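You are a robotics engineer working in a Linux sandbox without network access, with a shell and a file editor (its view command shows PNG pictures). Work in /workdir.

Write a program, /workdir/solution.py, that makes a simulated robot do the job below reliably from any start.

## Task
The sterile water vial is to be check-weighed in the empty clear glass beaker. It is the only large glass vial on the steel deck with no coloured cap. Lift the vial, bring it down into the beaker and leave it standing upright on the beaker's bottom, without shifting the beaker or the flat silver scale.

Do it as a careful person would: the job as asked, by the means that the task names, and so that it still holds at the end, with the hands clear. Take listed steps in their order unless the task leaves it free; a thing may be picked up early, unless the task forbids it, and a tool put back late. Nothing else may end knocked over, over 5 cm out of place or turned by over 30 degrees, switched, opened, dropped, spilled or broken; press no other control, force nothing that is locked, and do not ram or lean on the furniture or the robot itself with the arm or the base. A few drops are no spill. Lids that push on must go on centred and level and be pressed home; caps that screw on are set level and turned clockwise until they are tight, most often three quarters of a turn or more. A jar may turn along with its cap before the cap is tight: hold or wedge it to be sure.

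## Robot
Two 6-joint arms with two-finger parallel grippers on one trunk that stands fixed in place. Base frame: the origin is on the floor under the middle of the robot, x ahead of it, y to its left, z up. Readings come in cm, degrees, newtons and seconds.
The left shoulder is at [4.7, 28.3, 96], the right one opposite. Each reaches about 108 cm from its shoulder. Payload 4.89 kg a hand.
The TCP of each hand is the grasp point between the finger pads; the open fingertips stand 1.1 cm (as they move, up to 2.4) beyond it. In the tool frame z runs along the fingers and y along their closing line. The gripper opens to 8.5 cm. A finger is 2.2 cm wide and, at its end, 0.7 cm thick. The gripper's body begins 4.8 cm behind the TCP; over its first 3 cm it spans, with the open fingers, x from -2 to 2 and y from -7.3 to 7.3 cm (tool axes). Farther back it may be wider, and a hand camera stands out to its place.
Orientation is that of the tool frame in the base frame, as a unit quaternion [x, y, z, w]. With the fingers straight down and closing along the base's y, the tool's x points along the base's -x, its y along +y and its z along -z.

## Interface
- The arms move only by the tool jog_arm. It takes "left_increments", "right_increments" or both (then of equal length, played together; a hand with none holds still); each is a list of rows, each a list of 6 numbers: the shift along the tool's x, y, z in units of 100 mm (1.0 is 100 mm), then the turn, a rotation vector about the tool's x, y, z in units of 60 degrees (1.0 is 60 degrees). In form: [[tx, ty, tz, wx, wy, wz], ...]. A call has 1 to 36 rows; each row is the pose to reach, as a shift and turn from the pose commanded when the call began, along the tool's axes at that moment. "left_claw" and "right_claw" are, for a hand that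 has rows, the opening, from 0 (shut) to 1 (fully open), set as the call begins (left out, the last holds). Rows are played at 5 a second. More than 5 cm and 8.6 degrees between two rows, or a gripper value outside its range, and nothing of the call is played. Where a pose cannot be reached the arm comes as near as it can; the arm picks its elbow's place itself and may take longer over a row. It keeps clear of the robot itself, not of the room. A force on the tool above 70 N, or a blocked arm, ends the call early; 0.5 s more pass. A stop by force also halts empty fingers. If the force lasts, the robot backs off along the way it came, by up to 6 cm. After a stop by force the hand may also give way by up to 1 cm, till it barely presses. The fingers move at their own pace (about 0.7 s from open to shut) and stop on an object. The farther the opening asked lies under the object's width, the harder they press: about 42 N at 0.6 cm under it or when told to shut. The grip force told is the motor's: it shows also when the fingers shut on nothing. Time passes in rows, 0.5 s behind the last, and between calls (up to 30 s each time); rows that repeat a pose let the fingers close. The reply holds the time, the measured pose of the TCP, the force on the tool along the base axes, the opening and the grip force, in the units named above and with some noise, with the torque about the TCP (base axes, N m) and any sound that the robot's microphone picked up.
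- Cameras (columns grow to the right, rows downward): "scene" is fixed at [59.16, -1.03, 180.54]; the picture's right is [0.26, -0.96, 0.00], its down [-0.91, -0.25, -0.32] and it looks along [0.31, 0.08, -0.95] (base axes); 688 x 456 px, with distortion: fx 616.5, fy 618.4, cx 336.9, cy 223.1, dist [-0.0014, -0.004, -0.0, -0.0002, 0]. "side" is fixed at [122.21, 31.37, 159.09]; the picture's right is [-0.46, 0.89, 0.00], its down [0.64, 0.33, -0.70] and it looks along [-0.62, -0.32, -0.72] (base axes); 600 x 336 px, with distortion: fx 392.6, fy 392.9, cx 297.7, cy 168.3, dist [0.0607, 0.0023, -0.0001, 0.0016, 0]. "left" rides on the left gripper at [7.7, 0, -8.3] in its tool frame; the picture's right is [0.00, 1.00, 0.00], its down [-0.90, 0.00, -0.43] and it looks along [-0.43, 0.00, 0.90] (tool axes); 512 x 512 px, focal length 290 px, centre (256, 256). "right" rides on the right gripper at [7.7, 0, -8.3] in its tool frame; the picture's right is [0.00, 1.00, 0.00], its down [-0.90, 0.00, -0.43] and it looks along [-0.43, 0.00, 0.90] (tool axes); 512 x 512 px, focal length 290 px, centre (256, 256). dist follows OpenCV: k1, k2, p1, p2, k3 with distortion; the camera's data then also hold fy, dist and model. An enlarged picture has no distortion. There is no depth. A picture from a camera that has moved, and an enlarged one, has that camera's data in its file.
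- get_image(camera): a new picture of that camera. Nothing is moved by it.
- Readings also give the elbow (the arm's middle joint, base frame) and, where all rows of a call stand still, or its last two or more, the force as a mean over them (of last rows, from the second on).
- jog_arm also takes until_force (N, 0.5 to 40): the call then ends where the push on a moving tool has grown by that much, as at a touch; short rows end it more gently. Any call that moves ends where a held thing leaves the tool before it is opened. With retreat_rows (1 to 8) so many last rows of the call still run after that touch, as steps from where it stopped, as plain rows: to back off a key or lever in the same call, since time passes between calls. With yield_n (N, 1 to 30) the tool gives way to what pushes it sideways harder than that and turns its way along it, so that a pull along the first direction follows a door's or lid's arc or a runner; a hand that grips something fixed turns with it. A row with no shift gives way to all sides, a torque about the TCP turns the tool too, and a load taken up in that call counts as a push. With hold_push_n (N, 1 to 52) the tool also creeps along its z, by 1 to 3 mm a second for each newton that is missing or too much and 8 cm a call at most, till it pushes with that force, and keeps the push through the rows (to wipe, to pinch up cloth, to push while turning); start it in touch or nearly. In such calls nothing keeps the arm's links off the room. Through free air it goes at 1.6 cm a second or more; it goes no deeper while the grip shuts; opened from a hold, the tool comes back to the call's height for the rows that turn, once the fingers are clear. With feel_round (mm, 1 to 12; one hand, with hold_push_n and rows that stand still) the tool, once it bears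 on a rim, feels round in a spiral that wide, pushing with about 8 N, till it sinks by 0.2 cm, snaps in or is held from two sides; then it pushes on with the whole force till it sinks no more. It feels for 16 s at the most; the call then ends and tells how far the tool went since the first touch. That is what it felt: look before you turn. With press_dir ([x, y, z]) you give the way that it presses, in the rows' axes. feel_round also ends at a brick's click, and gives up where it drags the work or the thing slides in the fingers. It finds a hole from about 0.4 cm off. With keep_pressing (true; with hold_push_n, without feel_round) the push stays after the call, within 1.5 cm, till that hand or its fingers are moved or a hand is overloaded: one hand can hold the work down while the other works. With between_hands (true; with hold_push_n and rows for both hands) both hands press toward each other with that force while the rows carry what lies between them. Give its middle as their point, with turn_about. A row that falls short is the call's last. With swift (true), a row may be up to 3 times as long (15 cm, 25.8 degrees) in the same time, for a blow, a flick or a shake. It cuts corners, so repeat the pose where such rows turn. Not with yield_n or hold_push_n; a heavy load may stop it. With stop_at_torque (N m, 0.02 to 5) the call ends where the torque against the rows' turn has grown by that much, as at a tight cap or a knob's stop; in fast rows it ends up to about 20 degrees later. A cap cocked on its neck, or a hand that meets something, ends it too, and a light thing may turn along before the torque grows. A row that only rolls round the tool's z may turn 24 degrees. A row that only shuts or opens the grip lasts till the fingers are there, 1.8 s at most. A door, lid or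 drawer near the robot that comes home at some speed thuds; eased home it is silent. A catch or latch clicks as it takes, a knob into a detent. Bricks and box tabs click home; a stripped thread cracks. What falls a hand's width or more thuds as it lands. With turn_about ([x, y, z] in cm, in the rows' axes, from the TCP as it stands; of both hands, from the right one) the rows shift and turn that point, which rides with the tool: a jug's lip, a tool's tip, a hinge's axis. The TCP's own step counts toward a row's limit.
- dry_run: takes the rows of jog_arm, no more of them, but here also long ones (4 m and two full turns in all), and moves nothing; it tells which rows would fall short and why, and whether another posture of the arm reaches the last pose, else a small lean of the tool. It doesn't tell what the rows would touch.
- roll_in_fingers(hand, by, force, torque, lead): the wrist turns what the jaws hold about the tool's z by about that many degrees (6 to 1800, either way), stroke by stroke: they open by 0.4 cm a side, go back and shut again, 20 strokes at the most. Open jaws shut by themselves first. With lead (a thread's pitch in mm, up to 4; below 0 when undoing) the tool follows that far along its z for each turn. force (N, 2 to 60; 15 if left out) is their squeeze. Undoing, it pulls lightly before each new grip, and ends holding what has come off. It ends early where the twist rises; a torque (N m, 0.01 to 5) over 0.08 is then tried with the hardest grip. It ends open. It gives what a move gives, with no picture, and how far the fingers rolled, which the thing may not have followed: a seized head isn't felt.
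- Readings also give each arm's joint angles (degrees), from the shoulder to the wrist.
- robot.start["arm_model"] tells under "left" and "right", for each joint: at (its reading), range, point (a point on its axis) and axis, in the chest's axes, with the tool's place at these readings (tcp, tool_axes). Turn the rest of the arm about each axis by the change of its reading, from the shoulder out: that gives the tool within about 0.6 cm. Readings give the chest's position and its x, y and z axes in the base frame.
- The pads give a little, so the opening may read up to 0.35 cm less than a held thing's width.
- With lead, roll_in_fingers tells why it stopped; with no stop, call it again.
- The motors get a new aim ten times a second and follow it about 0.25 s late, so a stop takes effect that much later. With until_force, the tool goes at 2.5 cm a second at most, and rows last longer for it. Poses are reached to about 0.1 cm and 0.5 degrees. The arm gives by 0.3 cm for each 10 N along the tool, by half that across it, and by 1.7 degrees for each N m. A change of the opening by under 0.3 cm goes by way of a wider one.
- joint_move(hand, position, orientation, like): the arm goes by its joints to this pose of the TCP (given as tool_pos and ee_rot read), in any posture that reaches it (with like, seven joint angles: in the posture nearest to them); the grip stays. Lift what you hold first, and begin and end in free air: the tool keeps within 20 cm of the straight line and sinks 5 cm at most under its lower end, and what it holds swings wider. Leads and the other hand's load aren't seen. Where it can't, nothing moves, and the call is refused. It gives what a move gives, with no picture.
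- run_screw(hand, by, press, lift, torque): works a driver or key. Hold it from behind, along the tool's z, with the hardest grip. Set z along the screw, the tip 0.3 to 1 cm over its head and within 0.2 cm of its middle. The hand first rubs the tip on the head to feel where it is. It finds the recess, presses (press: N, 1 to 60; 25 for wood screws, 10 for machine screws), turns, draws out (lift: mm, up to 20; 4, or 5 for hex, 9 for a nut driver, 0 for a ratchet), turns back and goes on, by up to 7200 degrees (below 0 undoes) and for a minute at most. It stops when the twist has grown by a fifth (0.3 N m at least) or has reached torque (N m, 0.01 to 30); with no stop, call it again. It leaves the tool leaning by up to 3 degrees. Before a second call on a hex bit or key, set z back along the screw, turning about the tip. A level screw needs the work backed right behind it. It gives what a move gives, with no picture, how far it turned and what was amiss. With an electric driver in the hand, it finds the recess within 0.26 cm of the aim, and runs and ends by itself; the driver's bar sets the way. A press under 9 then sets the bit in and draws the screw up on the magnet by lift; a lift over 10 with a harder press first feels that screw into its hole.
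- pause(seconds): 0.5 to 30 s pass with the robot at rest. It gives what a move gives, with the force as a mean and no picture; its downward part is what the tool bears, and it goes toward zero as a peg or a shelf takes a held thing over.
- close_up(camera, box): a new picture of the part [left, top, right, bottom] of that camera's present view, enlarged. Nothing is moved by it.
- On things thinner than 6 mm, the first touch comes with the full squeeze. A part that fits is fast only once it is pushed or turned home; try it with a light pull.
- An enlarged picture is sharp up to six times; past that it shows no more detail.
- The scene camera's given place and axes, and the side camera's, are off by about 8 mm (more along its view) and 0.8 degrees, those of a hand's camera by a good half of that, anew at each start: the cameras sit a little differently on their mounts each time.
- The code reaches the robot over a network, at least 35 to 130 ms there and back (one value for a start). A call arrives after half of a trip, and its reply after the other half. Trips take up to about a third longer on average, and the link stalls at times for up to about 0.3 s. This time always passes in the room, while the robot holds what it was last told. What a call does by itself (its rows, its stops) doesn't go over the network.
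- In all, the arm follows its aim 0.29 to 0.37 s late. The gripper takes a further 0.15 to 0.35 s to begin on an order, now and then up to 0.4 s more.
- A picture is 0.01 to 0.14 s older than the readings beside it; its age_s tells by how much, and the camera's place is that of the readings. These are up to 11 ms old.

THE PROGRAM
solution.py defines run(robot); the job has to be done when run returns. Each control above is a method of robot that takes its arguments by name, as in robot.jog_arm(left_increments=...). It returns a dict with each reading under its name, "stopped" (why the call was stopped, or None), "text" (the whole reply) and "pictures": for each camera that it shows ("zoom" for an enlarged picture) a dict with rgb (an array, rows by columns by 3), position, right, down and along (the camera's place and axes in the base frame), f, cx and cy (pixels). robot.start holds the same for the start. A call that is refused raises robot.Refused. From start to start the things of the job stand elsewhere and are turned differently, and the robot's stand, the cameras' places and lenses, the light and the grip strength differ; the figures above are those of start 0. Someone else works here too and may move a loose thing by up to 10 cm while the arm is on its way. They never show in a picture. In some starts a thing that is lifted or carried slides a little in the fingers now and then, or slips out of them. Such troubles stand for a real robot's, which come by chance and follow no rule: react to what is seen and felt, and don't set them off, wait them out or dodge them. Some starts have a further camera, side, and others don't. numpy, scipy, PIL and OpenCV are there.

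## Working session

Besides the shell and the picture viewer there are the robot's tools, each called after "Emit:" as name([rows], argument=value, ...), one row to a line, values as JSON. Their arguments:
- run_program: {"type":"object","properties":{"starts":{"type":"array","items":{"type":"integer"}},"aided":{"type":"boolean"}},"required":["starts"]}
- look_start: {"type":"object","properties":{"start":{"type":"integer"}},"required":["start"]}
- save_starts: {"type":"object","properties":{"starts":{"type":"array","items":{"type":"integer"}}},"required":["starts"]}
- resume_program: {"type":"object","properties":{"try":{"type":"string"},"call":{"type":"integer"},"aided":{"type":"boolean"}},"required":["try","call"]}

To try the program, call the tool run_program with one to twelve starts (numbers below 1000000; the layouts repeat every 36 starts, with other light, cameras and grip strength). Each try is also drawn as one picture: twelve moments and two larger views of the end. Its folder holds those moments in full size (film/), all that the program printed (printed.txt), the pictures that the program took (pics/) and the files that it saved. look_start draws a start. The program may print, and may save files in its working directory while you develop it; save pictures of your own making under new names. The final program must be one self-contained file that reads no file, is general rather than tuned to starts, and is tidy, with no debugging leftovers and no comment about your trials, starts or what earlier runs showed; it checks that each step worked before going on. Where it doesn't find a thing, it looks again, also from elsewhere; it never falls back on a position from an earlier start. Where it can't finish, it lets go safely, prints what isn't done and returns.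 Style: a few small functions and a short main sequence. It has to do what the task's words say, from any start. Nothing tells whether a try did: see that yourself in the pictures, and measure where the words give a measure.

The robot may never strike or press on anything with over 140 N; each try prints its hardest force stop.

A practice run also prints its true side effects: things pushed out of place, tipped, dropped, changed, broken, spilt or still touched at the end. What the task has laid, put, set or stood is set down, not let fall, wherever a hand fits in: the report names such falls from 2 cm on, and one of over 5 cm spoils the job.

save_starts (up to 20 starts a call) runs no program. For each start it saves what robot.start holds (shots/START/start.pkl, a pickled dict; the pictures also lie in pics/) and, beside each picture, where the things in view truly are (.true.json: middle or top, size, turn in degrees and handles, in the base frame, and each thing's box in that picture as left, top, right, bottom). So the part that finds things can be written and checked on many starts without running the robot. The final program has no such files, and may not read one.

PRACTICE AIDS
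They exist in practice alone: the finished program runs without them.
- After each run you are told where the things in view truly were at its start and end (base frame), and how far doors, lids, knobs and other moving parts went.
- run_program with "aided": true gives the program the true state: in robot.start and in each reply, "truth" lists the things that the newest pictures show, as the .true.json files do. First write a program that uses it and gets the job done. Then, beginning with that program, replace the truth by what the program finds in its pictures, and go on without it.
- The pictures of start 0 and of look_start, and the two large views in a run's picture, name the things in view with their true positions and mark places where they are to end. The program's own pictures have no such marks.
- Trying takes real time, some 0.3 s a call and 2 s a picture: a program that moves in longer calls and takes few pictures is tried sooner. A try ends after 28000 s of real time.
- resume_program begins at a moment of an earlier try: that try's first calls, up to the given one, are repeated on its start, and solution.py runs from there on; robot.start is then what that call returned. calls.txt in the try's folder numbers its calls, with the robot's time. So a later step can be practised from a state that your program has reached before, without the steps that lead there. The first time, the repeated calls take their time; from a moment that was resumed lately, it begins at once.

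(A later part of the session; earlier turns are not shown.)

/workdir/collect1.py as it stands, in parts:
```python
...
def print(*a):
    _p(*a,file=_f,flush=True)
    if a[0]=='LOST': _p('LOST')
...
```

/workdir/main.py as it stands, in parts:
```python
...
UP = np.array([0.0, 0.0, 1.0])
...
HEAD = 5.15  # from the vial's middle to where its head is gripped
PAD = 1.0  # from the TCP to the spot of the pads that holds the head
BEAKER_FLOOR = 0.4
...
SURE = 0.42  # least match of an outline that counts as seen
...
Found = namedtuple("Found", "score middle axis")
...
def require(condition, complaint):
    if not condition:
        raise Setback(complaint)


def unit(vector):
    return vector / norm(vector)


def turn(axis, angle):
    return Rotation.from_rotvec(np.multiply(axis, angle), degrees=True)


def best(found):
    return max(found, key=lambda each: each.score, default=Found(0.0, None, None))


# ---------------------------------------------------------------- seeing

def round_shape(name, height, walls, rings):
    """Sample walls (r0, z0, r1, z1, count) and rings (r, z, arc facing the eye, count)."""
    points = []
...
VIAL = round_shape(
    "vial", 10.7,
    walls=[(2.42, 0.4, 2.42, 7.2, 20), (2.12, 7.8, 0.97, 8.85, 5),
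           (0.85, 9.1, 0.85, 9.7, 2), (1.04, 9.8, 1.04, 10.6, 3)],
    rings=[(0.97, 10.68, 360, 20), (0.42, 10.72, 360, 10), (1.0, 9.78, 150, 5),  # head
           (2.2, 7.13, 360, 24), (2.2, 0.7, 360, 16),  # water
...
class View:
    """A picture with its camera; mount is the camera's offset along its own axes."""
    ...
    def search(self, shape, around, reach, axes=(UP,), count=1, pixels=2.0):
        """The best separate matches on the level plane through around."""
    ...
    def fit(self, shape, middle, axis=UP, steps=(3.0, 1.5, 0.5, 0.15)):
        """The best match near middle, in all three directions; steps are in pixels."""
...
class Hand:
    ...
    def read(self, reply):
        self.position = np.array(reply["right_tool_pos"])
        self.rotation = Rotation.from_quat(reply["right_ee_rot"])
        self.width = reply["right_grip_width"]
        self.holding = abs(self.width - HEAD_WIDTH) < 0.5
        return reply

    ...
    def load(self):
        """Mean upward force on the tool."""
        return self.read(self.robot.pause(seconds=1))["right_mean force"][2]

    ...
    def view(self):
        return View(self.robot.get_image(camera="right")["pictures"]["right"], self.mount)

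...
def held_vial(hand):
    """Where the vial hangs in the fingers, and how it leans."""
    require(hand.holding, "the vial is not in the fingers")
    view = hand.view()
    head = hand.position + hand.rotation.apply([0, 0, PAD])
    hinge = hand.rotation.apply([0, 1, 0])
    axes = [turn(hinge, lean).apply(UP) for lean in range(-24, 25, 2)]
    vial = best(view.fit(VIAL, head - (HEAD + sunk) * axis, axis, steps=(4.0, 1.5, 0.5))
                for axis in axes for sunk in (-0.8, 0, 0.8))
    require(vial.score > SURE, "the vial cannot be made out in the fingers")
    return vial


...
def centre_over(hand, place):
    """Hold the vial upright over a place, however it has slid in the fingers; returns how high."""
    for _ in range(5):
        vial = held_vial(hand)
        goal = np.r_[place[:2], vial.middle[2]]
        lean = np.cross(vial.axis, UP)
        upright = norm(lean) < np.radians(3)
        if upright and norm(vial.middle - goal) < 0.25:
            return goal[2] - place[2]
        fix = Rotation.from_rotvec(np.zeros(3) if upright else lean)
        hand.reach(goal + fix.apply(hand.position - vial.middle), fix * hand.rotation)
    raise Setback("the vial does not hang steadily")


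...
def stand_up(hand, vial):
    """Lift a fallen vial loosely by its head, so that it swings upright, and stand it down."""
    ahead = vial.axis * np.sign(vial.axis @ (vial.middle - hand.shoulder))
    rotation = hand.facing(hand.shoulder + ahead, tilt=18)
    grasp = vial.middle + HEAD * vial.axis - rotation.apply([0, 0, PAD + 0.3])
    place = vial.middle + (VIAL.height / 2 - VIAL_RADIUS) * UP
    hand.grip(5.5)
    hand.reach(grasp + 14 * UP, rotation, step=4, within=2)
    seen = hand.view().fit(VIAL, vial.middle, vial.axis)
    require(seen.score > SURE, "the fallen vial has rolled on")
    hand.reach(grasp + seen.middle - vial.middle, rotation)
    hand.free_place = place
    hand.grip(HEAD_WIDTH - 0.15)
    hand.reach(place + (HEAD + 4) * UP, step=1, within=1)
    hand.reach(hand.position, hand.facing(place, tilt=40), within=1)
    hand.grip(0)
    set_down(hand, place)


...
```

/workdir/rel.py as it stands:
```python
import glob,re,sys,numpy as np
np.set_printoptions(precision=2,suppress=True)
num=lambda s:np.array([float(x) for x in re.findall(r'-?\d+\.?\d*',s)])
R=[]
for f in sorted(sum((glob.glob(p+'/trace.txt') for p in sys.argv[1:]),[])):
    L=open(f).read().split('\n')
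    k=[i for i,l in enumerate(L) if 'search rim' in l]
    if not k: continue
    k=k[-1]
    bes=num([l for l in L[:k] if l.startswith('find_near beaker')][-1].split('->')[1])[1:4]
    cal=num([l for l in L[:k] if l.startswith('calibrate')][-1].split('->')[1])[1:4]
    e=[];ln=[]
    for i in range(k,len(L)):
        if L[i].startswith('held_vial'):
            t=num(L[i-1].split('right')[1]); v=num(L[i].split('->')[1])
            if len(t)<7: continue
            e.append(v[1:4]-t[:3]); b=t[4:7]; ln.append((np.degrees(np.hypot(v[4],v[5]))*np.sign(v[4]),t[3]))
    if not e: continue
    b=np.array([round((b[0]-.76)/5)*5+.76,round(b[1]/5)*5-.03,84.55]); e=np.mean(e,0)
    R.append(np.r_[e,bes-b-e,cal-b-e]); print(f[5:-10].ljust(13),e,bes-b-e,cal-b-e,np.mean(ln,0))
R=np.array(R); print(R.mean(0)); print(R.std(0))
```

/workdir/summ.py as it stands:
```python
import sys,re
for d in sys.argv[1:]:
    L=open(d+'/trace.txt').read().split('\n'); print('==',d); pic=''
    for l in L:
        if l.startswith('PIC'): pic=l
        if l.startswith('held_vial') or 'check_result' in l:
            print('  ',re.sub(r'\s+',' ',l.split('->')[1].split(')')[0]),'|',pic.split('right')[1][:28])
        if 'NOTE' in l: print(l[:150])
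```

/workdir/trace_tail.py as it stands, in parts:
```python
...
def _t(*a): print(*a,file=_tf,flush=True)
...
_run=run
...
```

Emit:
run_program(starts=[18,88,42,38,39,49,37,40], aided=true)

```text
start 18: the program ran to its end; ended at 67 s after 47 calls; force stops 0; side effects: none; picture: runs/010_start18/film.png
truly, at the start (base frame, cm): sterile water vial middle [74.5, -1.2, 83.3], turned 56.0 degrees; lab beaker middle [85.8, 15.2, 84.5], turned -90.0 degrees
truly, at the end (base frame, cm): sterile water vial middle [86.0, 15.0, 85.5], turned 61.0 degrees; lab beaker middle [85.8, 15.2, 84.5], turned -90.0 degrees
truly, parts that move: bench scale tare button slides from 0 (shut) to 2 (open) mm: -0 at the start, -0 to -0 on the way, -0 at the end; left mixer button slides from 0 (shut) to 4 (open) mm: -0 at the start, -0 to -0 on the way, -0 at the end; right mixer button slides from 0 (shut) to 4 (open) mm: -0 at the start, -0 to -0 on the way, -0 at the end; cell power switch turns from -22 (shut) to 22 (open) degrees: 22 at the start, 22 to 22 on the way, 22 at the end; plunger of the small tray syringe slides from 0 (shut) to 59 (open) mm: -0 at the start, -0 to -0 on the way, -0 at the end; carousel index button slides from 0 (shut) to 4 (open) mm: -0 at the start, -0 to -0 on the way, -0 at the end; ultraviolet start button slides from 0 (shut) to 4 (open) mm: -0 at the start, -0 to -0 on the way, -0 at the end; label print button slides from 0 (shut) to 4 (open) mm: -0 at the start, -0 to -0 on the way, -0 at the end
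The vial stands upright in the beaker.

start 88: the program ran to its end; ended at 74 s after 51 calls; force stops 0; side effects: none; picture: runs/010_start88/film.png
truly, at the start (base frame, cm): sterile water vial middle [99.2, -34.8, 83.3], turned -174.0 degrees; lab beaker middle [90.8, 10.2, 84.5], turned -90.0 degrees
truly, at the end (base frame, cm): sterile water vial middle [90.9, 9.8, 85.5], turned -146.0 degrees; lab beaker middle [90.8, 10.2, 84.5], turned -90.0 degrees
truly, parts that move: bench scale tare button slides from 0 (shut) to 2 (open) mm: -0 at the start, -0 to -0 on the way, -0 at the end; left mixer button slides from 0 (shut) to 4 (open) mm: -0 at the start, -0 to -0 on the way, -0 at the end; right mixer button slides from 0 (shut) to 4 (open) mm: -0 at the start, -0 to -0 on the way, -0 at the end; cell power switch turns from -22 (shut) to 22 (open) degrees: 22 at the start, 22 to 22 on the way, 22 at the end; carousel index button slides from 0 (shut) to 4 (open) mm: -0 at the start, -0 to -0 on the way, -0 at the end; label print button slides from 0 (shut) to 4 (open) mm: -0 at the start, -0 to -0 on the way, -0 at the end; ultraviolet start button slides from 0 (shut) to 4 (open) mm: -0 at the start, -0 to -0 on the way, -0 at the end; mix time dial turns from -60 (shut) to 60 (open) degrees: -60 at the start, -60 to -60 on the way, -60 at the end
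The vial stands upright in the beaker.

start 42: the program ran to its end; ended at 67 s after 52 calls; force stops 0; side effects: none; picture: runs/010_start42/film.png
truly, at the start (base frame, cm): sterile water vial middle [75.3, -4.3, 83.3], turned -22.0 degrees; lab beaker middle [85.8, 15.2, 84.5], turned -90.0 degrees; bench scale tare button middle [75.4, 9.5, 79.9], slid to -0.0 (shut 0.0, open 0.2)
truly, at the end (base frame, cm): sterile water vial middle [86.0, 15.0, 85.5], turned -12.0 degrees; lab beaker middle [85.8, 15.2, 84.5], turned -90.0 degrees; bench scale tare button middle [75.4, 9.5, 79.9], slid to -0.0 (shut 0.0, open 0.2)
truly, parts that move: bench scale tare button slides from 0 (shut) to 2 (open) mm: -0 at the start, -0 to -0 on the way, -0 at the end; left mixer button slides from 0 (shut) to 4 (open) mm: -0 at the start, -0 to -0 on the way, -0 at the end; right mixer button slides from 0 (shut) to 4 (open) mm: -0 at the start, -0 to -0 on the way, -0 at the end; cell power switch turns from -22 (shut) to 22 (open) degrees: 22 at the start, 22 to 22 on the way, 22 at the end; carousel index button slides from 0 (shut) to 4 (open) mm: -0 at the start, -0 to -0 on the way, -0 at the end; ultraviolet start button slides from 0 (shut) to 4 (open) mm: -0 at the start, -0 to -0 on the way, -0 at the end; label print button slides from 0 (shut) to 4 (open) mm: -0 at the start, -0 to -0 on the way, -0 at the end; plunger of the small tray syringe slides from 0 (shut) to 59 (open) mm: -0 at the start, -0 to -0 on the way, -0 at the end
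The vial stands upright in the beaker.

start 38: the program ran to its end; ended at 75 s after 57 calls; force stops 0; side effects: none; picture: runs/010_start38/film.png
truly, at the start (base frame, cm): sterile water vial middle [80.9, -27.8, 83.3], turned 89.0 degrees; lab beaker middle [90.8, 15.2, 84.5], turned -90.0 degrees
truly, at the end (base frame, cm): sterile water vial middle [90.9, 15.0, 85.5], turned 115.0 degrees; lab beaker middle [90.8, 15.2, 84.5], turned -90.0 degrees
truly, parts that move: bench scale tare button slides from 0 (shut) to 2 (open) mm: -0 at the start, -0 to -0 on the way, -0 at the end; left mixer button slides from 0 (shut) to 4 (open) mm: -0 at the start, -0 to -0 on the way, -0 at the end; right mixer button slides from 0 (shut) to 4 (open) mm: -0 at the start, -0 to -0 on the way, -0 at the end; cell power switch turns from -22 (shut) to 22 (open) degrees: 22 at the start, 22 to 22 on the way, 22 at the end; carousel index button slides from 0 (shut) to 4 (open) mm: -0 at the start, -0 to -0 on the way, -0 at the end; label print button slides from 0 (shut) to 4 (open) mm: -0 at the start, -0 to -0 on the way, -0 at the end; ultraviolet start button slides from 0 (shut) to 4 (open) mm: -0 at the start, -0 to -0 on the way, -0 at the end; right cell drawer slides from 0 (shut) to 360 (open) mm: 0 at the start, 0 to 0 on the way, 0 at the end
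The vial stands upright in the beaker.

start 39: the program ran to its end; ended at 71 s after 52 calls; force stops 0; side effects: none; picture: runs/010_start39/film.png
truly, at the start (base frame, cm): sterile water vial middle [82.0, -30.2, 83.3], turned 2.0 degrees; lab beaker middle [90.8, 10.2, 84.5], turned -90.0 degrees
truly, at the end (base frame, cm): sterile water vial middle [90.8, 10.1, 85.5], turned 24.0 degrees; lab beaker middle [90.9, 10.2, 84.5], turned -90.0 degrees
truly, parts that move: bench scale tare button slides from 0 (shut) to 2 (open) mm: -0 at the start, -0 to -0 on the way, -0 at the end; left mixer button slides from 0 (shut) to 4 (open) mm: -0 at the start, -0 to -0 on the way, -0 at the end; right mixer button slides from 0 (shut) to 4 (open) mm: -0 at the start, -0 to -0 on the way, -0 at the end; cell power switch turns from -22 (shut) to 22 (open) degrees: 22 at the start, 22 to 22 on the way, 22 at the end; carousel index button slides from 0 (shut) to 4 (open) mm: -0 at the start, -0 to -0 on the way, -0 at the end; ultraviolet start button slides from 0 (shut) to 4 (open) mm: -0 at the start, -0 to -0 on the way, -0 at the end; label print button slides from 0 (shut) to 4 (open) mm: -0 at the start, -0 to -0 on the way, -0 at the end; right cell drawer slides from 0 (shut) to 360 (open) mm: 0 at the start, 0 to 0 on the way, 0 at the end
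The vial stands upright in the beaker.

start 49: the program ran to its end; ended at 74 s after 50 calls; force stops 0; side effects: none; picture: runs/010_start49/film.png
truly, at the start (base frame, cm): sterile water vial middle [79.8, -41.8, 83.3], turned -133.0 degrees; lab beaker middle [90.8, 5.2, 84.5], turned -90.0 degrees
truly, at the end (base frame, cm): sterile water vial middle [90.9, 4.9, 85.5], turned -104.0 degrees; lab beaker middle [90.8, 5.2, 84.5], turned -90.0 degrees
truly, parts that move: bench scale tare button slides from 0 (shut) to 2 (open) mm: -0 at the start, -0 to -0 on the way, -0 at the end; left mixer button slides from 0 (shut) to 4 (open) mm: -0 at the start, -0 to -0 on the way, -0 at the end; right mixer button slides from 0 (shut) to 4 (open) mm: -0 at the start, -0 to -0 on the way, -0 at the end; cell power switch turns from -22 (shut) to 22 (open) degrees: 22 at the start, 22 to 22 on the way, 22 at the end; carousel index button slides from 0 (shut) to 4 (open) mm: -0 at the start, -0 to -0 on the way, -0 at the end; plunger of the small tray syringe slides from 0 (shut) to 59 (open) mm: -0 at the start, -0 to -0 on the way, -0 at the end; label print button slides from 0 (shut) to 4 (open) mm: -0 at the start, -0 to -0 on the way, -0 at the end; ultraviolet start button slides from 0 (shut) to 4 (open) mm: -0 at the start, -0 to -0 on the way, -0 at the end
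The vial stands upright in the beaker.

start 37: the program ran to its end; ended at 162 s after 119 calls; force stops 0; side effects: none; picture: runs/010_start37/film.png
truly, at the start (base frame, cm): sterile water vial middle [95.8, -29.3, 83.3], turned 31.0 degrees; lab beaker middle [90.8, 10.2, 84.5], turned -90.0 degrees
truly, at the end (base frame, cm): sterile water vial middle [90.7, 10.0, 85.5], turned 58.0 degrees; lab beaker middle [90.8, 10.1, 84.5], turned -90.0 degrees
truly, parts that move: bench scale tare button slides from 0 (shut) to 2 (open) mm: -0 at the start, -0 to -0 on the way, -0 at the end; left mixer button slides from 0 (shut) to 4 (open) mm: -0 at the start, -0 to -0 on the way, -0 at the end; right mixer button slides from 0 (shut) to 4 (open) mm: -0 at the start, -0 to -0 on the way, -0 at the end; cell power switch turns from -22 (shut) to 22 (open) degrees: 22 at the start, 22 to 22 on the way, 22 at the end; carousel index button slides from 0 (shut) to 4 (open) mm: -0 at the start, -0 to -0 on the way, -0 at the end; ultraviolet start button slides from 0 (shut) to 4 (open) mm: -0 at the start, -0 to -0 on the way, -0 at the end; label print button slides from 0 (shut) to 4 (open) mm: -0 at the start, -0 to -0 on the way, -0 at the end; mix time dial turns from -60 (shut) to 60 (open) degrees: -60 at the start, -60 to -60 on the way, -60 at the end
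Setback: the vial does not hang steadily
The vial stands upright in the beaker.

start 40: the program ran to its end; ended at 71 s after 48 calls; force stops 0; side effects: none; picture: runs/010_start40/film.png
truly, at the start (base frame, cm): sterile water vial middle [91.6, -7.8, 83.3], turned 63.0 degrees; lab beaker middle [90.8, 10.2, 84.5], turned -90.0 degrees
truly, at the end (base frame, cm): sterile water vial middle [90.9, 9.9, 85.5], turned 76.0 degrees; lab beaker middle [90.8, 10.2, 84.5], turned -90.0 degrees
truly, parts that move: bench scale tare button slides from 0 (shut) to 2 (open) mm: -0 at the start, -0 to -0 on the way, -0 at the end; left mixer button slides from 0 (shut) to 4 (open) mm: -0 at the start, -0 to -0 on the way, -0 at the end; right mixer button slides from 0 (shut) to 4 (open) mm: -0 at the start, -0 to -0 on the way, -0 at the end; cell power switch turns from -22 (shut) to 22 (open) degrees: 22 at the start, 22 to 22 on the way, 22 at the end; carousel index button slides from 0 (shut) to 4 (open) mm: -0 at the start, -0 to -0 on the way, -0 at the end; ultraviolet start button slides from 0 (shut) to 4 (open) mm: -0 at the start, -0 to -0 on the way, -0 at the end; plunger of the small tray syringe slides from 0 (shut) to 59 (open) mm: -0 at the start, -0 to -0 on the way, -0 at the end
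The vial stands upright in the beaker.
```

```bash
cd /workdir && sed -n '/^bring_over/,/^find /p' runs/010_start37/trace.txt | head -64 | sed 's/([0-9., ]*\[90.8, 10.*//' | cut -c1-135; python3 summ.py runs/010_start38;  python3 rel.py 'runs/010*'
```

```text
bring_over F(0.90 [90.72  9.83 84.64] )  -> F(0.83 [90.76  9.79 84.74] ) 1.2s
load  -> -1.58 
PIC 17 right ([90.6, 9.7, 96.9], 5) 
held_vial  -> F(0.69 [90.52  9.52 96.94] [0.06 0.04 1.  ]) 0.8s
move [ 90.33   9.68 102.23] R[ 31. 118.   0.]  -> None [ 90.34   9.72 102.24] 2.05 
PIC 18 right 
held_vial  -> F(0.71 [90.79  9.78 96.94] [0. 0. 1.]) 0.7s
move [90.34  9.72 98.74] {'step': 0.5, 'until_force': 2.5} -> None [90.29  9.77 98.77] 2.05 
PIC 19 right 
held_vial  -> F(0.69 [90.77  9.9  93.5 ] [0. 0. 1.]) 0.9s
move [90.29  9.77 95.27] {'step': 0.5, 'until_force': 2.5} -> None [90.36  9.74 95.25] 2.05 
PIC 20 right 
held_vial  -> F(0.59 [91.05  9.93 89.95] [0. 0. 1.]) 0.7s
move [90.07  9.6  95.25] R[ 31. 118.  -0.]  -> None [90.04  9.6  95.25] 2.05 
PIC 21 right ([90.5, 9.9, 90.0], 2) 
held_vial  -> F(0.57 [90.74  9.77 89.92] [0. 0. 1.]) 0.7s
move [90.04  9.6  92.07] {'step': 0.5, 'until_force': 2.5} -> None [89.96  9.59 92.05] 2.05 
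PIC 22 right ([90.4, 9.9, 86.8], 2) 
held_vial  -> F(0.60 [90.66  9.77 86.87] [0.06 0.04 1.  ]) 0.7s
move [89.75  9.42 91.99] R[ 31. 114.  -0.]  -> None [89.81  9.41 92.03] 2.05 
PIC 23 right ([90.6, 9.9, 86.8], 3) 
held_vial  -> F(0.58 [90.54  9.63 86.78] [-0.09 -0.05  0.99]) 0.7s
move [90.5   9.85 92.08] R[ 31. 120.  -0.]  -> None [90.48  9.83 92.02] 2.05 
PIC 24 right 
held_vial  -> F(0.58 [90.8   9.84 86.67] [0.06 0.04 1.  ]) 0.8s
move [90.12  9.58 91.99] R[ 31. 116.  -0.]  -> None [90.12  9.57 91.97] 2.05 
PIC 25 right ([90.8, 9.9, 86.7], 1) 
held_vial  -> F(0.56 [90.84  9.77 86.79] [-0.06 -0.04  1.  ]) 0.7s
move [90.35  9.78 92.01] R[ 31. 120.  -0.]  -> None [90.34  9.74 92.01] 2.05 
PIC 26 right ([90.7, 9.9, 86.7], 3) 
held_vial  -> F(0.59 [90.66  9.77 86.68] [0.06 0.04 1.  ]) 0.7s
move [90.12  9.56 91.98] R[ 31. 116.   0.]  -> None [90.12  9.6  91.99] 2.05 
move [ 90.12   9.6  104.  ] {'step': 2} -> None [ 90.21   9.64 104.05] 2.05 
move [ 89.92 -11.46 104.05] R[ 20. 122.  -0.] {'step': 2.5} -> None [ 89.79 -11.43 103.96] 2.05 
load  -> -1.62 
PIC 27 right ([89.5, -11.5, 98.9], 9) 
held_vial  -> F(0.61 [ 89.55 -11.69  98.84] [0.2  0.07 0.98]) 0.8s
move [ 89.97 -11.27 103.88] R[ 20. 110.  -0.]  -> None [ 90.   -11.32 103.89] 2.05 
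PIC 28 right ([90.7, -11.1, 98.9], 3) 
held_vial  -> F(0.58 [ 90.68 -11.19  98.84] [-0.03 -0.01  1.  ]) 0.8s
move [ 90.   -11.32 100.39] {'step': 0.5, 'until_force': 2.5} -> None [ 90.05 -11.31 100.4 ] 2.05 
PIC 29 right ([90.4, -11.2, 95.4], 0) 
held_vial  -> F(0.62 [ 90.41 -11.36  95.43] [0.03 0.01 1.  ]) 0.7s
move [ 90.36 -11.12 100.4 ] R[ 20. 110.   0.]  -> None [ 90.32 -11.11 100.48] 2.05 
PIC 30 right ([90.7, -11.0, 95.5], 0) 
held_vial  -> F(0.62 [ 90.67 -11.14  95.48] [0.03 0.01 1.  ]) 0.7s
move [ 90.32 -11.11  96.98] {'step': 0.5, 'until_force': 2.5} -> None [ 90.33 -11.16  96.91] 2.05 
PIC 31 right ([90.7, -11.0, 92.0], 0) 
held_vial  -> F(0.63 [ 90.69 -11.21  91.97] [0. 0. 1.]) 0.8s
move [ 90.33 -11.16  93.41] {'step': 0.5, 'until_force': 2.5} -> None [ 90.31 -11.12  93.47] 2.05 
PIC 32 right ([90.7, -11.0, 88.5], 0) 
held_vial  -> F(0.64 [ 90.7  -11.13  88.47] [0.03 0.01 1.  ]) 0.7s
move [ 90.31 -11.12  89.97] {'step': 0.5, 'until_force': 2.5} -> None [ 90.37 -11.14  89.98] 2.05 
PIC 33 right ([90.7, -11.0, 85.0], 0) 
held_vial  -> F(0.65 [ 90.71 -11.15  85.  ] [0.03 0.01 1.  ]) 0.7s
move [ 90.37 -11.14  89.36] {'step': 0.5, 'until_force': 2.5} -> None [ 90.38 -11.14  89.37] 2.05 
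PIC 34 right ([90.7, -11.0, 84.4], 0) 
held_vial  -> F(0.62 [ 90.74 -11.17  84.36] [0. 0. 1.]) 0.7s
move [ 90.38 -11.14  87.19] {'step': 0.12, 'until_force': 2} -> stopped in row 12 (right hand): the force on the tool changed by as muc
load  -> 0.08 
PIC 35 right ([90.7, -11.0, 83.4], 0) 
held_vial  -> F(0.63 [ 90.69 -11.16  83.3 ] [0. 0. 1.]) 0.8s
move [ 90.35 -11.17  88.3 ] {'right_claw': 0.39411764705882346} -> None [ 90.35 -11.17  88.31] 3.32 
move [ 85.05 -13.1   94.35] R[ 20. 110.   0.]  -> None [ 85.   -13.04  94.29] 3.32 
== runs/010_start38
    F(0.64 [86.49 0.08 97.66] [0. 0. 1.] |  ([87.0, 0.4, 97.3], 2) ([90
    F(0.68 [90.53 14.77 97.12] [0. 0. 1.] |  ([91.0, 15.1, 96.7], 2) ([9
    F(0.69 [90.55 14.74 93.61] [0. 0. 1.] |  ([91.1, 15.1, 93.2], 2) ([9
    F(0.57 [90.86 14.96 90.12] [0.06 0.04 1. ] |  ([91.0, 15.1, 89.7], 2) ([9
    F(0.56 [90.42 14.7 90.07] [-0.06 -0.04 1. ] |  ([90.6, 14.9, 89.8], 1) ([9
    F(0.58 [90.52 14.76 90.08] [0.03 0.02 1. ] |  ([90.7, 14.9, 89.7], 3) ([9
    F(0.56 [90.56 14.82 87.09] [0.09 0.06 0.99] |  ([90.7, 15.0, 86.6], 3) ([9
    F(0.58 [89.93 14.36 87.09] [0.03 0.02 1. ] |  ([90.2, 14.6, 86.7], 1) ([9
    F(0.54 [90.46 14.71 87.06] [0.03 0.02 1. ] |  ([90.8, 15.0, 86.7], 1) ([9
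    F(0.50 [90.63 14.89 85.93] [0.03 0.02 1. ] |  ([90.9, 15.0, 85.6], 0) ([9
    F(0.58 [90.31 14.64 85.99]  |  ([90.9, 15.0, 85.5], 0) ([9
010_start18   [-0.08  0.02  0.05] [0.17 0.04 0.04] [ 0.09 -0.03  0.03] [-1.24  0.  ]
010_start37   [-0.02 -0.2  -0.01] [-0.   -0.02  0.22] [-0.02  0.06  0.1 ] [-2.07  1.  ]
010_start38   [-0.28 -0.22  0.39] [0.04 0.   0.04] [0.19 0.1  0.07] [1.61 1.67]
010_start39   [-0.19 -0.13  0.13] [0.17 0.02 0.22] [0.14 0.09 0.13] [0. 0.]
010_start40   [ 0.04 -0.03  0.05] [ 0.1  -0.09  0.13] [-0.01 -0.09  0.01] [0.64 2.33]
010_start42   [-0.52 -0.26  0.48] [ 0.23 -0.09  0.2 ] [ 0.47  0.18 -0.03] [-1.65  1.6 ]
010_start49   [-0.26 -0.26 -0.04] [0.14 0.02 0.34] [0.16 0.12 0.08] [-2.07  1.  ]
010_start88   [-0.29 -0.21  0.21] [ 0.22 -0.11 -0.01] [ 0.26 -0.02  0.  ] [-0.41  0.  ]
[-0.2  -0.16  0.16  0.13 -0.03  0.15  0.16  0.05  0.05]
[0.17 0.1  0.18 0.08 0.06 0.11 0.15 0.08 0.05]
```

```bash
cd /workdir && cat > hv.py <<'E'
import pickle,glob,re,cv2,numpy as np,sys
from main import *
np.set_printoptions(precision=2,suppress=True,linewidth=200)
num=lambda s:np.array([float(x) for x in re.findall(r'-?\d+\.?\d*',s)])
def samples(pat):
    for d in sorted(glob.glob(pat)):
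        L=open(d+'/trace.txt').read().split('\n'); log=pickle.load(open(d+'/log2.pkl','rb')); out=[]; mount=np.zeros(3)
        for i,l in enumerate(L):
            if l.startswith('calibrate'): mount=num(l.split('->')[1])[4:7]
            if l.startswith('pick_up'): out.append(None)
            if l.startswith('held_vial'):
                k=int(L[i-1].split()[1])
                if k>=len(log) or 'sterile water vial' not in log[k]['truth']: continue
                p=dict(log[k]['pic']); p['rgb']=cv2.imdecode(p['rgb'],1); v=num(l.split('->')[1])
                out.append((k,p,mount,log[k]['truth']['sterile water vial'],Found(v[0],v[1:4],unit(v[4:7]))))
        yield d,out
if __name__=='__main__':
  for d,out in samples('runs/010_start3[78]'):
    print(d,out[1][3])
    for o in out[:14]:
        if o is None: continue
        k,p,m,T,F=o; V=View(p,m); hinge=V.axes[0]
        sc=[V.fit(VIAL,F.middle,turn(hinge,a).apply(UP),steps=(1.5,.5,.15)).score for a in range(-8,13,1)]
        print(k,T['centre'][2],T.get('tilt'),np.argmax(sc)-8,(100*np.array(sc)).round().astype(int))
E
python3 hv.py
```

```text
runs/010_start37 {'name': 'sterile water vial', 'centre': [86.2, -4.6, 97.0], 'size': [4.9, 4.9, 10.7], 'yaw': 58.0, 'tilt': 3, 'foot_top_z': [91.5, 102.5]}
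15 97.0 3 2 [51 51 50 53 54 57 59 61 65 68 68 65 62 59 59 58 57 56 54 52 49]
17 96.9 5 5 [51 51 54 53 55 56 56 58 59 60 63 67 70 70 65 67 66 63 62 57 57]
18 97.0 2 1 [54 55 56 58 60 61 63 68 71 72 68 69 68 66 63 58 56 57 55 53 52]
19 93.5 2 0 [52 54 56 58 59 60 64 68 69 69 64 66 67 65 62 58 56 54 52 51 51]
20 90.0 2 1 [44 45 46 48 49 50 55 57 59 60 58 57 57 57 54 50 47 48 47 46 46]
21 90.0 2 1 [43 44 45 47 46 48 52 55 57 58 56 55 56 57 55 50 47 46 46 45 44]
22 86.8 2 4 [45 47 49 49 50 52 55 56 57 55 55 58 60 59 57 54 49 45 47 47 47]
23 86.8 3 -6 [53 55 58 58 55 57 57 53 54 56 55 51 47 45 46 46 44 43 43 42 42]
24 86.7 4 4 [41 41 42 43 45 46 46 46 47 49 52 56 59 57 57 53 50 49 48 48 46]
25 86.7 1 -3 [50 50 49 53 56 56 56 54 56 53 52 53 53 51 50 49 48 50 50 47 43]
26 86.7 3 4 [42 41 43 43 45 47 48 48 49 51 55 59 59 57 57 57 56 53 50 49 47]
27 98.9 9 11 [41 41 41 43 43 43 43 43 43 45 47 51 49 53 56 58 57 57 60 62 61]
28 98.9 3 -1 [47 48 50 53 56 56 59 59 58 55 50 50 50 50 50 48 45 44 41 37 32]
runs/010_start38 {'name': 'sterile water vial', 'centre': [87.0, 0.4, 97.3], 'size': [4.9, 4.9, 10.7], 'yaw': 115.0, 'tilt': 2, 'foot_top_z': [91.8, 102.7]}
15 97.3 2 1 [47 49 51 53 55 57 58 60 64 65 62 59 61 64 63 61 58 54 50 47 47]
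17 96.7 2 1 [51 53 55 56 58 61 62 64 68 69 67 65 67 68 66 64 60 57 55 52 51]
18 93.2 2 1 [51 52 53 56 57 60 62 64 69 70 68 65 66 67 64 62 60 59 56 51 51]
19 89.7 2 5 [45 45 47 47 48 50 52 55 57 58 57 56 58 58 56 54 51 49 46 45 43]
20 89.8 1 -3 [45 47 50 52 56 57 54 54 54 56 56 53 52 51 48 45 43 41 43 42 41]
21 89.7 3 1 [43 45 45 47 48 50 52 55 56 59 58 56 57 58 56 54 52 50 46 45 44]
22 86.6 3 7 [43 44 45 47 49 51 52 53 54 56 53 53 52 53 57 57 56 52 49 45 44]
23 86.7 1 1 [42 44 46 47 46 48 51 56 54 59 59 54 52 51 51 51 49 47 44 45 45]
24 86.7 1 1 [41 42 43 43 43 47 50 53 51 55 54 52 51 49 48 48 45 43 43 43 43]
25 85.6 0 1 [39 42 43 44 41 44 46 48 49 52 50 48 46 42 42 40 40 40 40 38 35]
```

```bash
cd /workdir && cat > hv2.py <<'E'
from hv import *
from multiprocessing import Pool
def work(o):
    d,(k,p,m,T,F)=o; cv2.setNumThreads(1); V=View(p,m); hinge=V.axes[0]
    zt=-0.43*V.axes[1]+0.903*V.axes[2]; xt=-0.903*V.axes[1]-0.43*V.axes[2]
    head=np.array(p['position'])-7.7*xt+(8.3+PAD)*zt
    fits=[(a,V.fit(VIAL,head-(HEAD+s)*ax,ax,steps=(4.,1.5,.5))) for a in range(-24,25,2) for ax in [turn(hinge,a).apply(UP)] for s in(-.8,0,.8)]
    return d,k,T,np.array([np.r_[a,f.score,f.middle] for a,f in fits])
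J=[(d,o) for pat in('runs/009*','runs/010*') for d,out in samples(pat) for o in out if o is not None]
with Pool() as P: R=P.map(work,J)
pickle.dump(R,open('hv2.pkl','wb')); print(len(R))
E
nproc; time python3 hv2.py; cat > hv3.py <<'E'
import pickle,numpy as np,collections
np.set_printoptions(precision=2,suppress=True,linewidth=200)
R=pickle.load(open('hv2.pkl','rb'))
for temp in(1e-4,.02,.03,.045,.06):
    G=collections.defaultdict(list)
    for d,k,T,A in R:
        w=np.exp((A[:,1]-A[:,1].max())/temp)*(A[:,1]>A[:,1].max()-.15); e=w@A/w.sum()
        t=T.get('tilt',0); G[d].append(np.r_[e[2:]-T['centre'],abs(e[0])-t,e[0],t,T['centre'][2]])
    E=np.vstack([np.array(g)-np.r_[np.median(np.array(g)[:,:3],0),0,0,0,0] for g in G.values()])
    for nm,m in(('free',E[:,6]>92),('in',E[:,6]<=92)):
        print(temp,nm,m.sum(),'std',E[m,:4].std(0),'max',abs(E[m,:4]).max(0),'lean@0',E[m&(E[:,5]==0),4].mean().round(2),E[m&(E[:,5]==0),4].std().round(2),'maxabs@<=1',abs(E[m&(E[:,5]<=1),4]).max().round(1))
    if temp==.045: print([(round(a,1),int(b)) for a,b in E[E[:,5]>=2][:,4:6].tolist()])
E
python3 hv3.py
```

```text
2
104
0.0001 free 48 std [0.07 0.05 0.03 1.41] max [0.27 0.12 0.07 3.  ] lean@0 -0.59 1.33 maxabs@<=1 2.0
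0.0001 in 56 std [0.09 0.06 0.04 1.3 ] max [0.27 0.18 0.11 3.  ] lean@0 -0.1 1.57 maxabs@<=1 4.0
0.02 free 48 std [0.04 0.04 0.03 0.97] max [0.15 0.1  0.06 1.97] lean@0 -0.72 0.84 maxabs@<=1 2.4
0.02 in 56 std [0.07 0.05 0.03 0.71] max [0.23 0.12 0.09 2.27] lean@0 -0.49 1.09 maxabs@<=1 2.8
0.03 free 48 std [0.04 0.04 0.03 0.92] max [0.12 0.1  0.06 1.87] lean@0 -0.77 0.8 maxabs@<=1 2.5
0.03 in 56 std [0.07 0.05 0.04 0.74] max [0.2  0.13 0.13 2.4 ] lean@0 -0.68 1.08 maxabs@<=1 2.9
0.045 free 48 std [0.04 0.04 0.03 0.92] max [0.12 0.1  0.06 1.76] lean@0 -0.85 0.78 maxabs@<=1 2.7
0.045 in 56 std [0.07 0.05 0.04 0.87] max [0.19 0.14 0.17 2.4 ] lean@0 -0.87 1.1 maxabs@<=1 3.3
[(-3.2, 2), (1.9, 3), (4.8, 5), (1.0, 2), (0.9, 2), (1.2, 2), (1.4, 2), (2.1, 2), (-3.5, 3), (5.0, 4), (4.8, 3), (10.1, 9), (-1.2, 3), (2.2, 2), (1.9, 2), (1.6, 2), (2.0, 2), (2.2, 3), (2.8, 3), (0.5, 2), (0.3, 2), (0.8, 2), (5.4, 4), (-1.3, 2), (-2.7, 2), (-2.2, 2), (-1.9, 2), (-2.3, 2)]
0.06 free 48 std [0.05 0.04 0.03 0.95] max [0.13 0.11 0.06 1.9 ] lean@0 -0.9 0.78 maxabs@<=1 2.9
0.06 in 56 std [0.07 0.06 0.04 1.01] max [0.18 0.15 0.19 2.58] lean@0 -0.97 1.13 maxabs@<=1 3.6
real	0m44.324s
user	1m26.197s
sys	0m0.687s
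```

```bash
cd /workdir && cat > inhand.py <<'E'
import glob,re,sys,numpy as np
from scipy.spatial.transform import Rotation as Ro
np.set_printoptions(precision=1,suppress=True,linewidth=200)
num=lambda s:np.array([float(x) for x in re.findall(r'-?\d+\.?\d*',s)])
for f in sorted(sum((glob.glob(p+'/trace.txt') for p in sys.argv[1:]),[])):
    L=open(f).read().split('\n'); out=[]; last=None
    for i,l in enumerate(L):
        if l.startswith('move'):
            m=re.search(r'R\[(.*?)\]',l)
            if m: R=Ro.from_euler('ZYZ',num(m.group(1)),degrees=True)
            q=num(l[l.rindex('['):]); P=q[:3]; W=q[3]
        if l.startswith('PIC') and 'right' in l: T=num(l.split('right')[1])
        if l.startswith(('pick_up','held_vial')) and len(T)>=4:
            a=0
            if l.startswith('held'): v=num(l.split('->')[1]); a=T[3]*(1 if v[4]>=0 else -1)
            else: last=None
            ax=Ro.from_rotvec(R.apply([0,1,0])*a,degrees=True).apply([0,0,1])
            h=R.inv().apply(T[:3]+5.15*ax-P); s=np.r_[h[0],h[2],a+122-R.as_euler('ZYZ',degrees=True)[1]]
            if last is None or (abs(s-last)>[.2,.2,2.2]).any(): out.append(('| ' if last is None else '')+'(%.1f %.1f %.0f w%.2f)'%(*s,W)); last=s
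    print(f[5:-10].ljust(12),*out)
E
python3 inhand.py 'runs/00[5689]*' 'runs/010*'
```

```text
005_start18  | (0.2 1.2 0 w2.05) | (0.2 1.1 0 w2.04) (-0.2 0.5 7 w2.04) (-0.3 0.2 11 w2.04) | (0.1 1.2 0 w2.06)
005_start45  | (0.0 1.3 0 w2.08)
005_start52  | (0.2 1.0 0 w2.03)
006_start12  | (0.0 1.1 0 w2.02)
006_start14  | (0.1 1.2 0 w2.08)
006_start19  | (0.1 1.2 0 w2.07)
008_start10  | (-0.1 1.3 0 w2.05)
008_start11  | (-0.0 1.4 0 w2.08)
008_start13  | (-0.1 1.1 0 w2.05)
008_start16  | (0.1 1.1 0 w2.08) (-0.1 0.8 3 w2.07) (-0.3 0.5 7 w2.07)
008_start17  | (0.1 1.1 0 w2.07)
008_start18  | (0.1 1.1 0 w2.01) (-0.1 0.7 3 w2.01)
008_start8   | (0.2 1.9 0 w2.06)
008_start9   | (0.1 1.0 0 w2.06)
009_start16  | (0.1 1.4 0 w2.07) (0.2 1.2 -2 w2.04) (-0.0 1.1 -1 w2.04)
009_start18  | (0.1 1.1 0 w2.01)
009_start19  | (0.3 1.8 0 w2.09) (-0.3 1.5 0 w2.02)
009_start54  | (0.1 1.6 0 w2.03)
009_start55  | (0.0 1.8 0 w2.08) (0.0 1.6 -1 w2.08) (-0.1 1.8 1 w2.08)
009_start88  | (0.1 1.8 0 w2.08) | (0.2 1.8 0 w2.08)
010_start18  | (0.2 1.1 0 w2.04)
010_start37  | (0.1 1.0 0 w2.05) (-0.1 0.8 3 w2.05) (-0.3 0.7 6 w2.05) (-0.3 0.4 9 w2.05) (-0.3 0.3 12 w2.05) | (0.0 1.1 0 w2.07)
010_start38  | (0.2 1.6 0 w2.11) (-0.2 1.0 2 w2.06) (-0.2 0.9 7 w2.06)
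010_start39  | (0.0 1.5 0 w2.03) (-0.3 1.2 0 w2.03)
010_start40  | (0.2 1.2 0 w2.06) (-0.2 0.7 1 w2.06) (-0.2 0.6 4 w2.06) (-0.3 1.0 8 w2.06)
010_start42  | (0.2 1.7 0 w2.08) (0.2 1.4 -2 w2.04)
010_start49  | (-0.1 1.2 0 w2.06)
010_start88  | (0.1 1.4 0 w2.09)
```

```bash
cd /workdir && cat > cal.py <<'E'
from hv import *
for d in sorted(glob.glob('runs/00[89]*')+glob.glob('runs/010*')):
    L=open(d+'/trace.txt').read().split('\n'); log=pickle.load(open(d+'/log2.pkl','rb'))
    c=[i for i,l in enumerate(L) if l.startswith('calibrate')][0]; mount=num(L[c].split('->')[1])[4:7]
    ax=lambda k:np.array([log[k]['pic'][n] for n in('right','down','along')])
    e=[]
    for i,l in enumerate(L):
        if 'pick_up fit' in l or l.startswith('held_vial'):
            k=int(L[i-1].split()[1])
            if k<len(log): e.append(ax(k)@(num(l.split('->')[1])[1:4]-log[k]['truth']['sterile water vial']['centre']))
    true=mount-np.median(e,0); out=[]
    for i in [i for i in range(c) if "'reach': 3" in L[i]][-3:]:
        k=int(L[i-1].split()[1]); b=log[k]['truth']['lab beaker']['centre']; b=np.array([round((b[0]-.76)/5)*5+.76,round(b[1]/5)*5-.03,84.55])
        v=num(L[i].split('->')[1]); out.append('%s %.2f'%(ax(k)@(v[1:4]-b)+true,v[0]))
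    print(d[5:].ljust(12),mount-true,*out)
E
python3 cal.py
```

```text
008_start10  [-0.09 -0.07 -0.38] [0.2  0.25 0.08] 0.95 [0.08 0.22 0.19] 0.71 [-0.    0.22  0.14] 0.87
008_start11  [-0.11  0.15 -0.29] [ 0.11  0.01 -0.09] 0.94 [0.02 0.06 0.15] 0.74 [0.07 0.   0.23] 0.96
008_start13  [-0.09 -0.03 -0.25] [ 0.16  0.11 -0.08] 0.93 [ 0.09  0.26 -0.12] 0.69 [-0.06 -0.08  0.42] 0.96
008_start16  [-0.15 -0.01 -0.09] [ 0.14  0.03 -0.25] 0.88 [ 0.07  0.21 -0.15] 0.70 [ 0.06 -0.01  0.32] 0.90
008_start17  [-0.15  0.15 -0.31] [ 0.22 -0.13 -0.03] 0.89 [ 0.06 -0.02  0.09] 0.69 [ 0.01 -0.04  0.35] 0.82
008_start18  [ 0.07  0.06 -0.13] [-0.11 -0.01  0.02] 0.88 [-0.08  0.1   0.04] 0.79 [-0.04 -0.08  0.15] 0.88
008_start8   [ 0.02  0.46 -0.73] [ 0.09  0.09 -0.08] 0.89 [-0.06 -0.23  0.6 ] 0.71 [-0.12 -0.16  0.37] 0.96
008_start9   [ 0.01  0.14 -0.23] [ 0.12 -0.04 -0.03] 0.96 [-0.05  0.03 -0.07] 0.71 [-0.12 -0.15  0.2 ] 0.94
009_start16  [-0.12  0.19 -0.37] [ 0.1   0.01 -0.18] 0.90 [0.03 0.01 0.22] 0.70 [ 0.03 -0.05  0.41] 0.92
009_start18  [ 0.07  0.09 -0.13] [-0.11 -0.09  0.06] 0.88 [-0.07  0.12 -0.03] 0.77 [-0.04 -0.15  0.2 ] 0.89
009_start19  [-0.02  0.52 -0.69] [ 0.1  -0.02 -0.15] 0.86 [-0.14 -0.37  0.65] 0.68 [-0.09 -0.05  0.24] 0.89
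009_start54  [ 0.17  0.29 -0.52] [-0.11  0.06  0.03] 0.89 [-0.19 -0.05  0.39] 0.71 [-0.2  -0.07  0.2 ] 0.75
009_start55  [ 0.18  0.38 -0.65] [-0.18  0.02  0.13] 0.89 [-0.15 -0.1   0.54] 0.76 [-0.17 -0.18  0.34] 0.78
009_start88  [-0.05  0.52 -0.68] [ 0.07 -0.18 -0.09] 0.84 [-0.16 -0.26  0.58] 0.71 [-0.03 -0.01  0.3 ] 0.93
010_start18  [ 0.07  0.05 -0.1 ] [-0.13 -0.01 -0.01] 0.86 [-0.07  0.11  0.01] 0.80 [-0.04 -0.09  0.19] 0.88
010_start37  [-0.15 -0.02 -0.07] [ 0.17  0.05 -0.21] 0.92 [ 0.08  0.22 -0.15] 0.72 [ 0.08 -0.02  0.27] 0.89
010_start38  [-0.03  0.35 -0.4 ] [ 0.01  0.1  -0.3 ] 0.95 [-0.01 -0.1   0.35] 0.71 [ 0.03 -0.07  0.13] 0.87
010_start39  [ 0.    0.12 -0.23] [-0.04  0.11 -0.11] 0.89 [0.02 0.09 0.17] 0.73 [ 0.02 -0.01  0.11] 0.91
010_start40  [-0.04  0.07 -0.1 ] [-0.01 -0.06 -0.17] 0.91 [-0.04  0.08 -0.03] 0.71 [ 0.01 -0.09  0.35] 0.76
010_start42  [ 0.09  0.45 -0.6 ] [-0.12 -0.03  0.04] 0.88 [-0.15 -0.27  0.69] 0.70 [-0.04 -0.09  0.21] 0.86
010_start49  [-0.11 -0.07 -0.34] [0.2  0.07 0.1 ] 0.84 [0.05 0.21 0.06] 0.65 [-0.02  0.    0.52] 0.93
010_start88  [-0.04  0.18 -0.35] [ 0.04 -0.12 -0.07] 0.87 [-0.11  0.01  0.17] 0.72 [-0.06  0.01  0.36] 0.93
```

```bash
cd /workdir && python3 - <<'E'
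s=open('main.py').read()
def rep(a,b):
    global s
    assert s.count(a)==1,a
    s=s.replace(a,b)
rep('''    vial = best(view.fit(VIAL, head - (HEAD + sunk) * axis, axis, steps=(4.0, 1.5, 0.5))
                for axis in axes for sunk in (-0.8, 0, 0.8))
    require(vial.score > SURE, "the vial cannot be made out in the fingers")
    return vial
''','''    vial = blend([view.fit(VIAL, head - (HEAD + sunk) * axis, axis, steps=(4.0, 1.5, 0.5))
                  for axis in axes for sunk in (-0.8, 0, 0.8)])
    require(vial.score > SURE - 0.05, "the vial cannot be made out in the fingers")
    return vial
''')
rep('''

# ---------------------------------------------------------------- seeing
''','''

def blend(found):
    """The mean of the matches that are nearly as good as the best."""
    scores, middles, axes = map(np.array, zip(*found))
    weights = np.exp((scores - scores.max()) / 0.03)
    return Found(scores.max(), weights @ middles / weights.sum(), unit(weights @ axes))


# ---------------------------------------------------------------- seeing
''')
rep("np.radians(3)","np.radians(3.5)")
rep("PAD = 1.0 ","PAD = 0.75 ")
rep("PAD + 0.3","PAD + 0.55")
open('main.py','w').write(s)
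E
cat > fake_tail.py <<'E'

def _before(robot):
    T={t['name']:t for t in robot.start['truth']}; v=np.array(T['sterile water vial']['centre'])
    mode,d=_MODE[min(_MODE,key=lambda k:norm(np.subtract(k,v[:2])))]; G=globals(); _t('======== MODE',mode,d); print(mode,d)
    def once(name):
        f=G[name]
        def g(*a):
            G[name]=f; r=f(*a); return r._replace(middle=r.middle+np.r_[d,0])
        G[name]=g
    if mode=='twice': 
        _run(robot); robot.start={**robot.start,**{k:x for k,x in robot.pause(seconds=1).items() if k!='pictures'}}; _t('======== AGAIN')
    if mode=='vial': once('find_vial')
    if mode=='beaker': once('calibrate')
    if mode=='scan': G['spot']=lambda *a:iter(())
_MODE={(91.6,-7.8):('twice',0),(87.9,-11.4):('twice',0),(84.0,-23.5):('vial',(9.5,2)),(92.7,-18.3):('vial',(1,2.5)),
 (89.1,-22.8):('beaker',(3,9)),(82.0,-30.2):('beaker',(-4,-7)),(84.8,-39.1):('scan',0),(101.1,-8.4):('scan',0)}
E
cat main.py trace_tail.py fake_tail.py > solution.py
```

```text
(no output)
```

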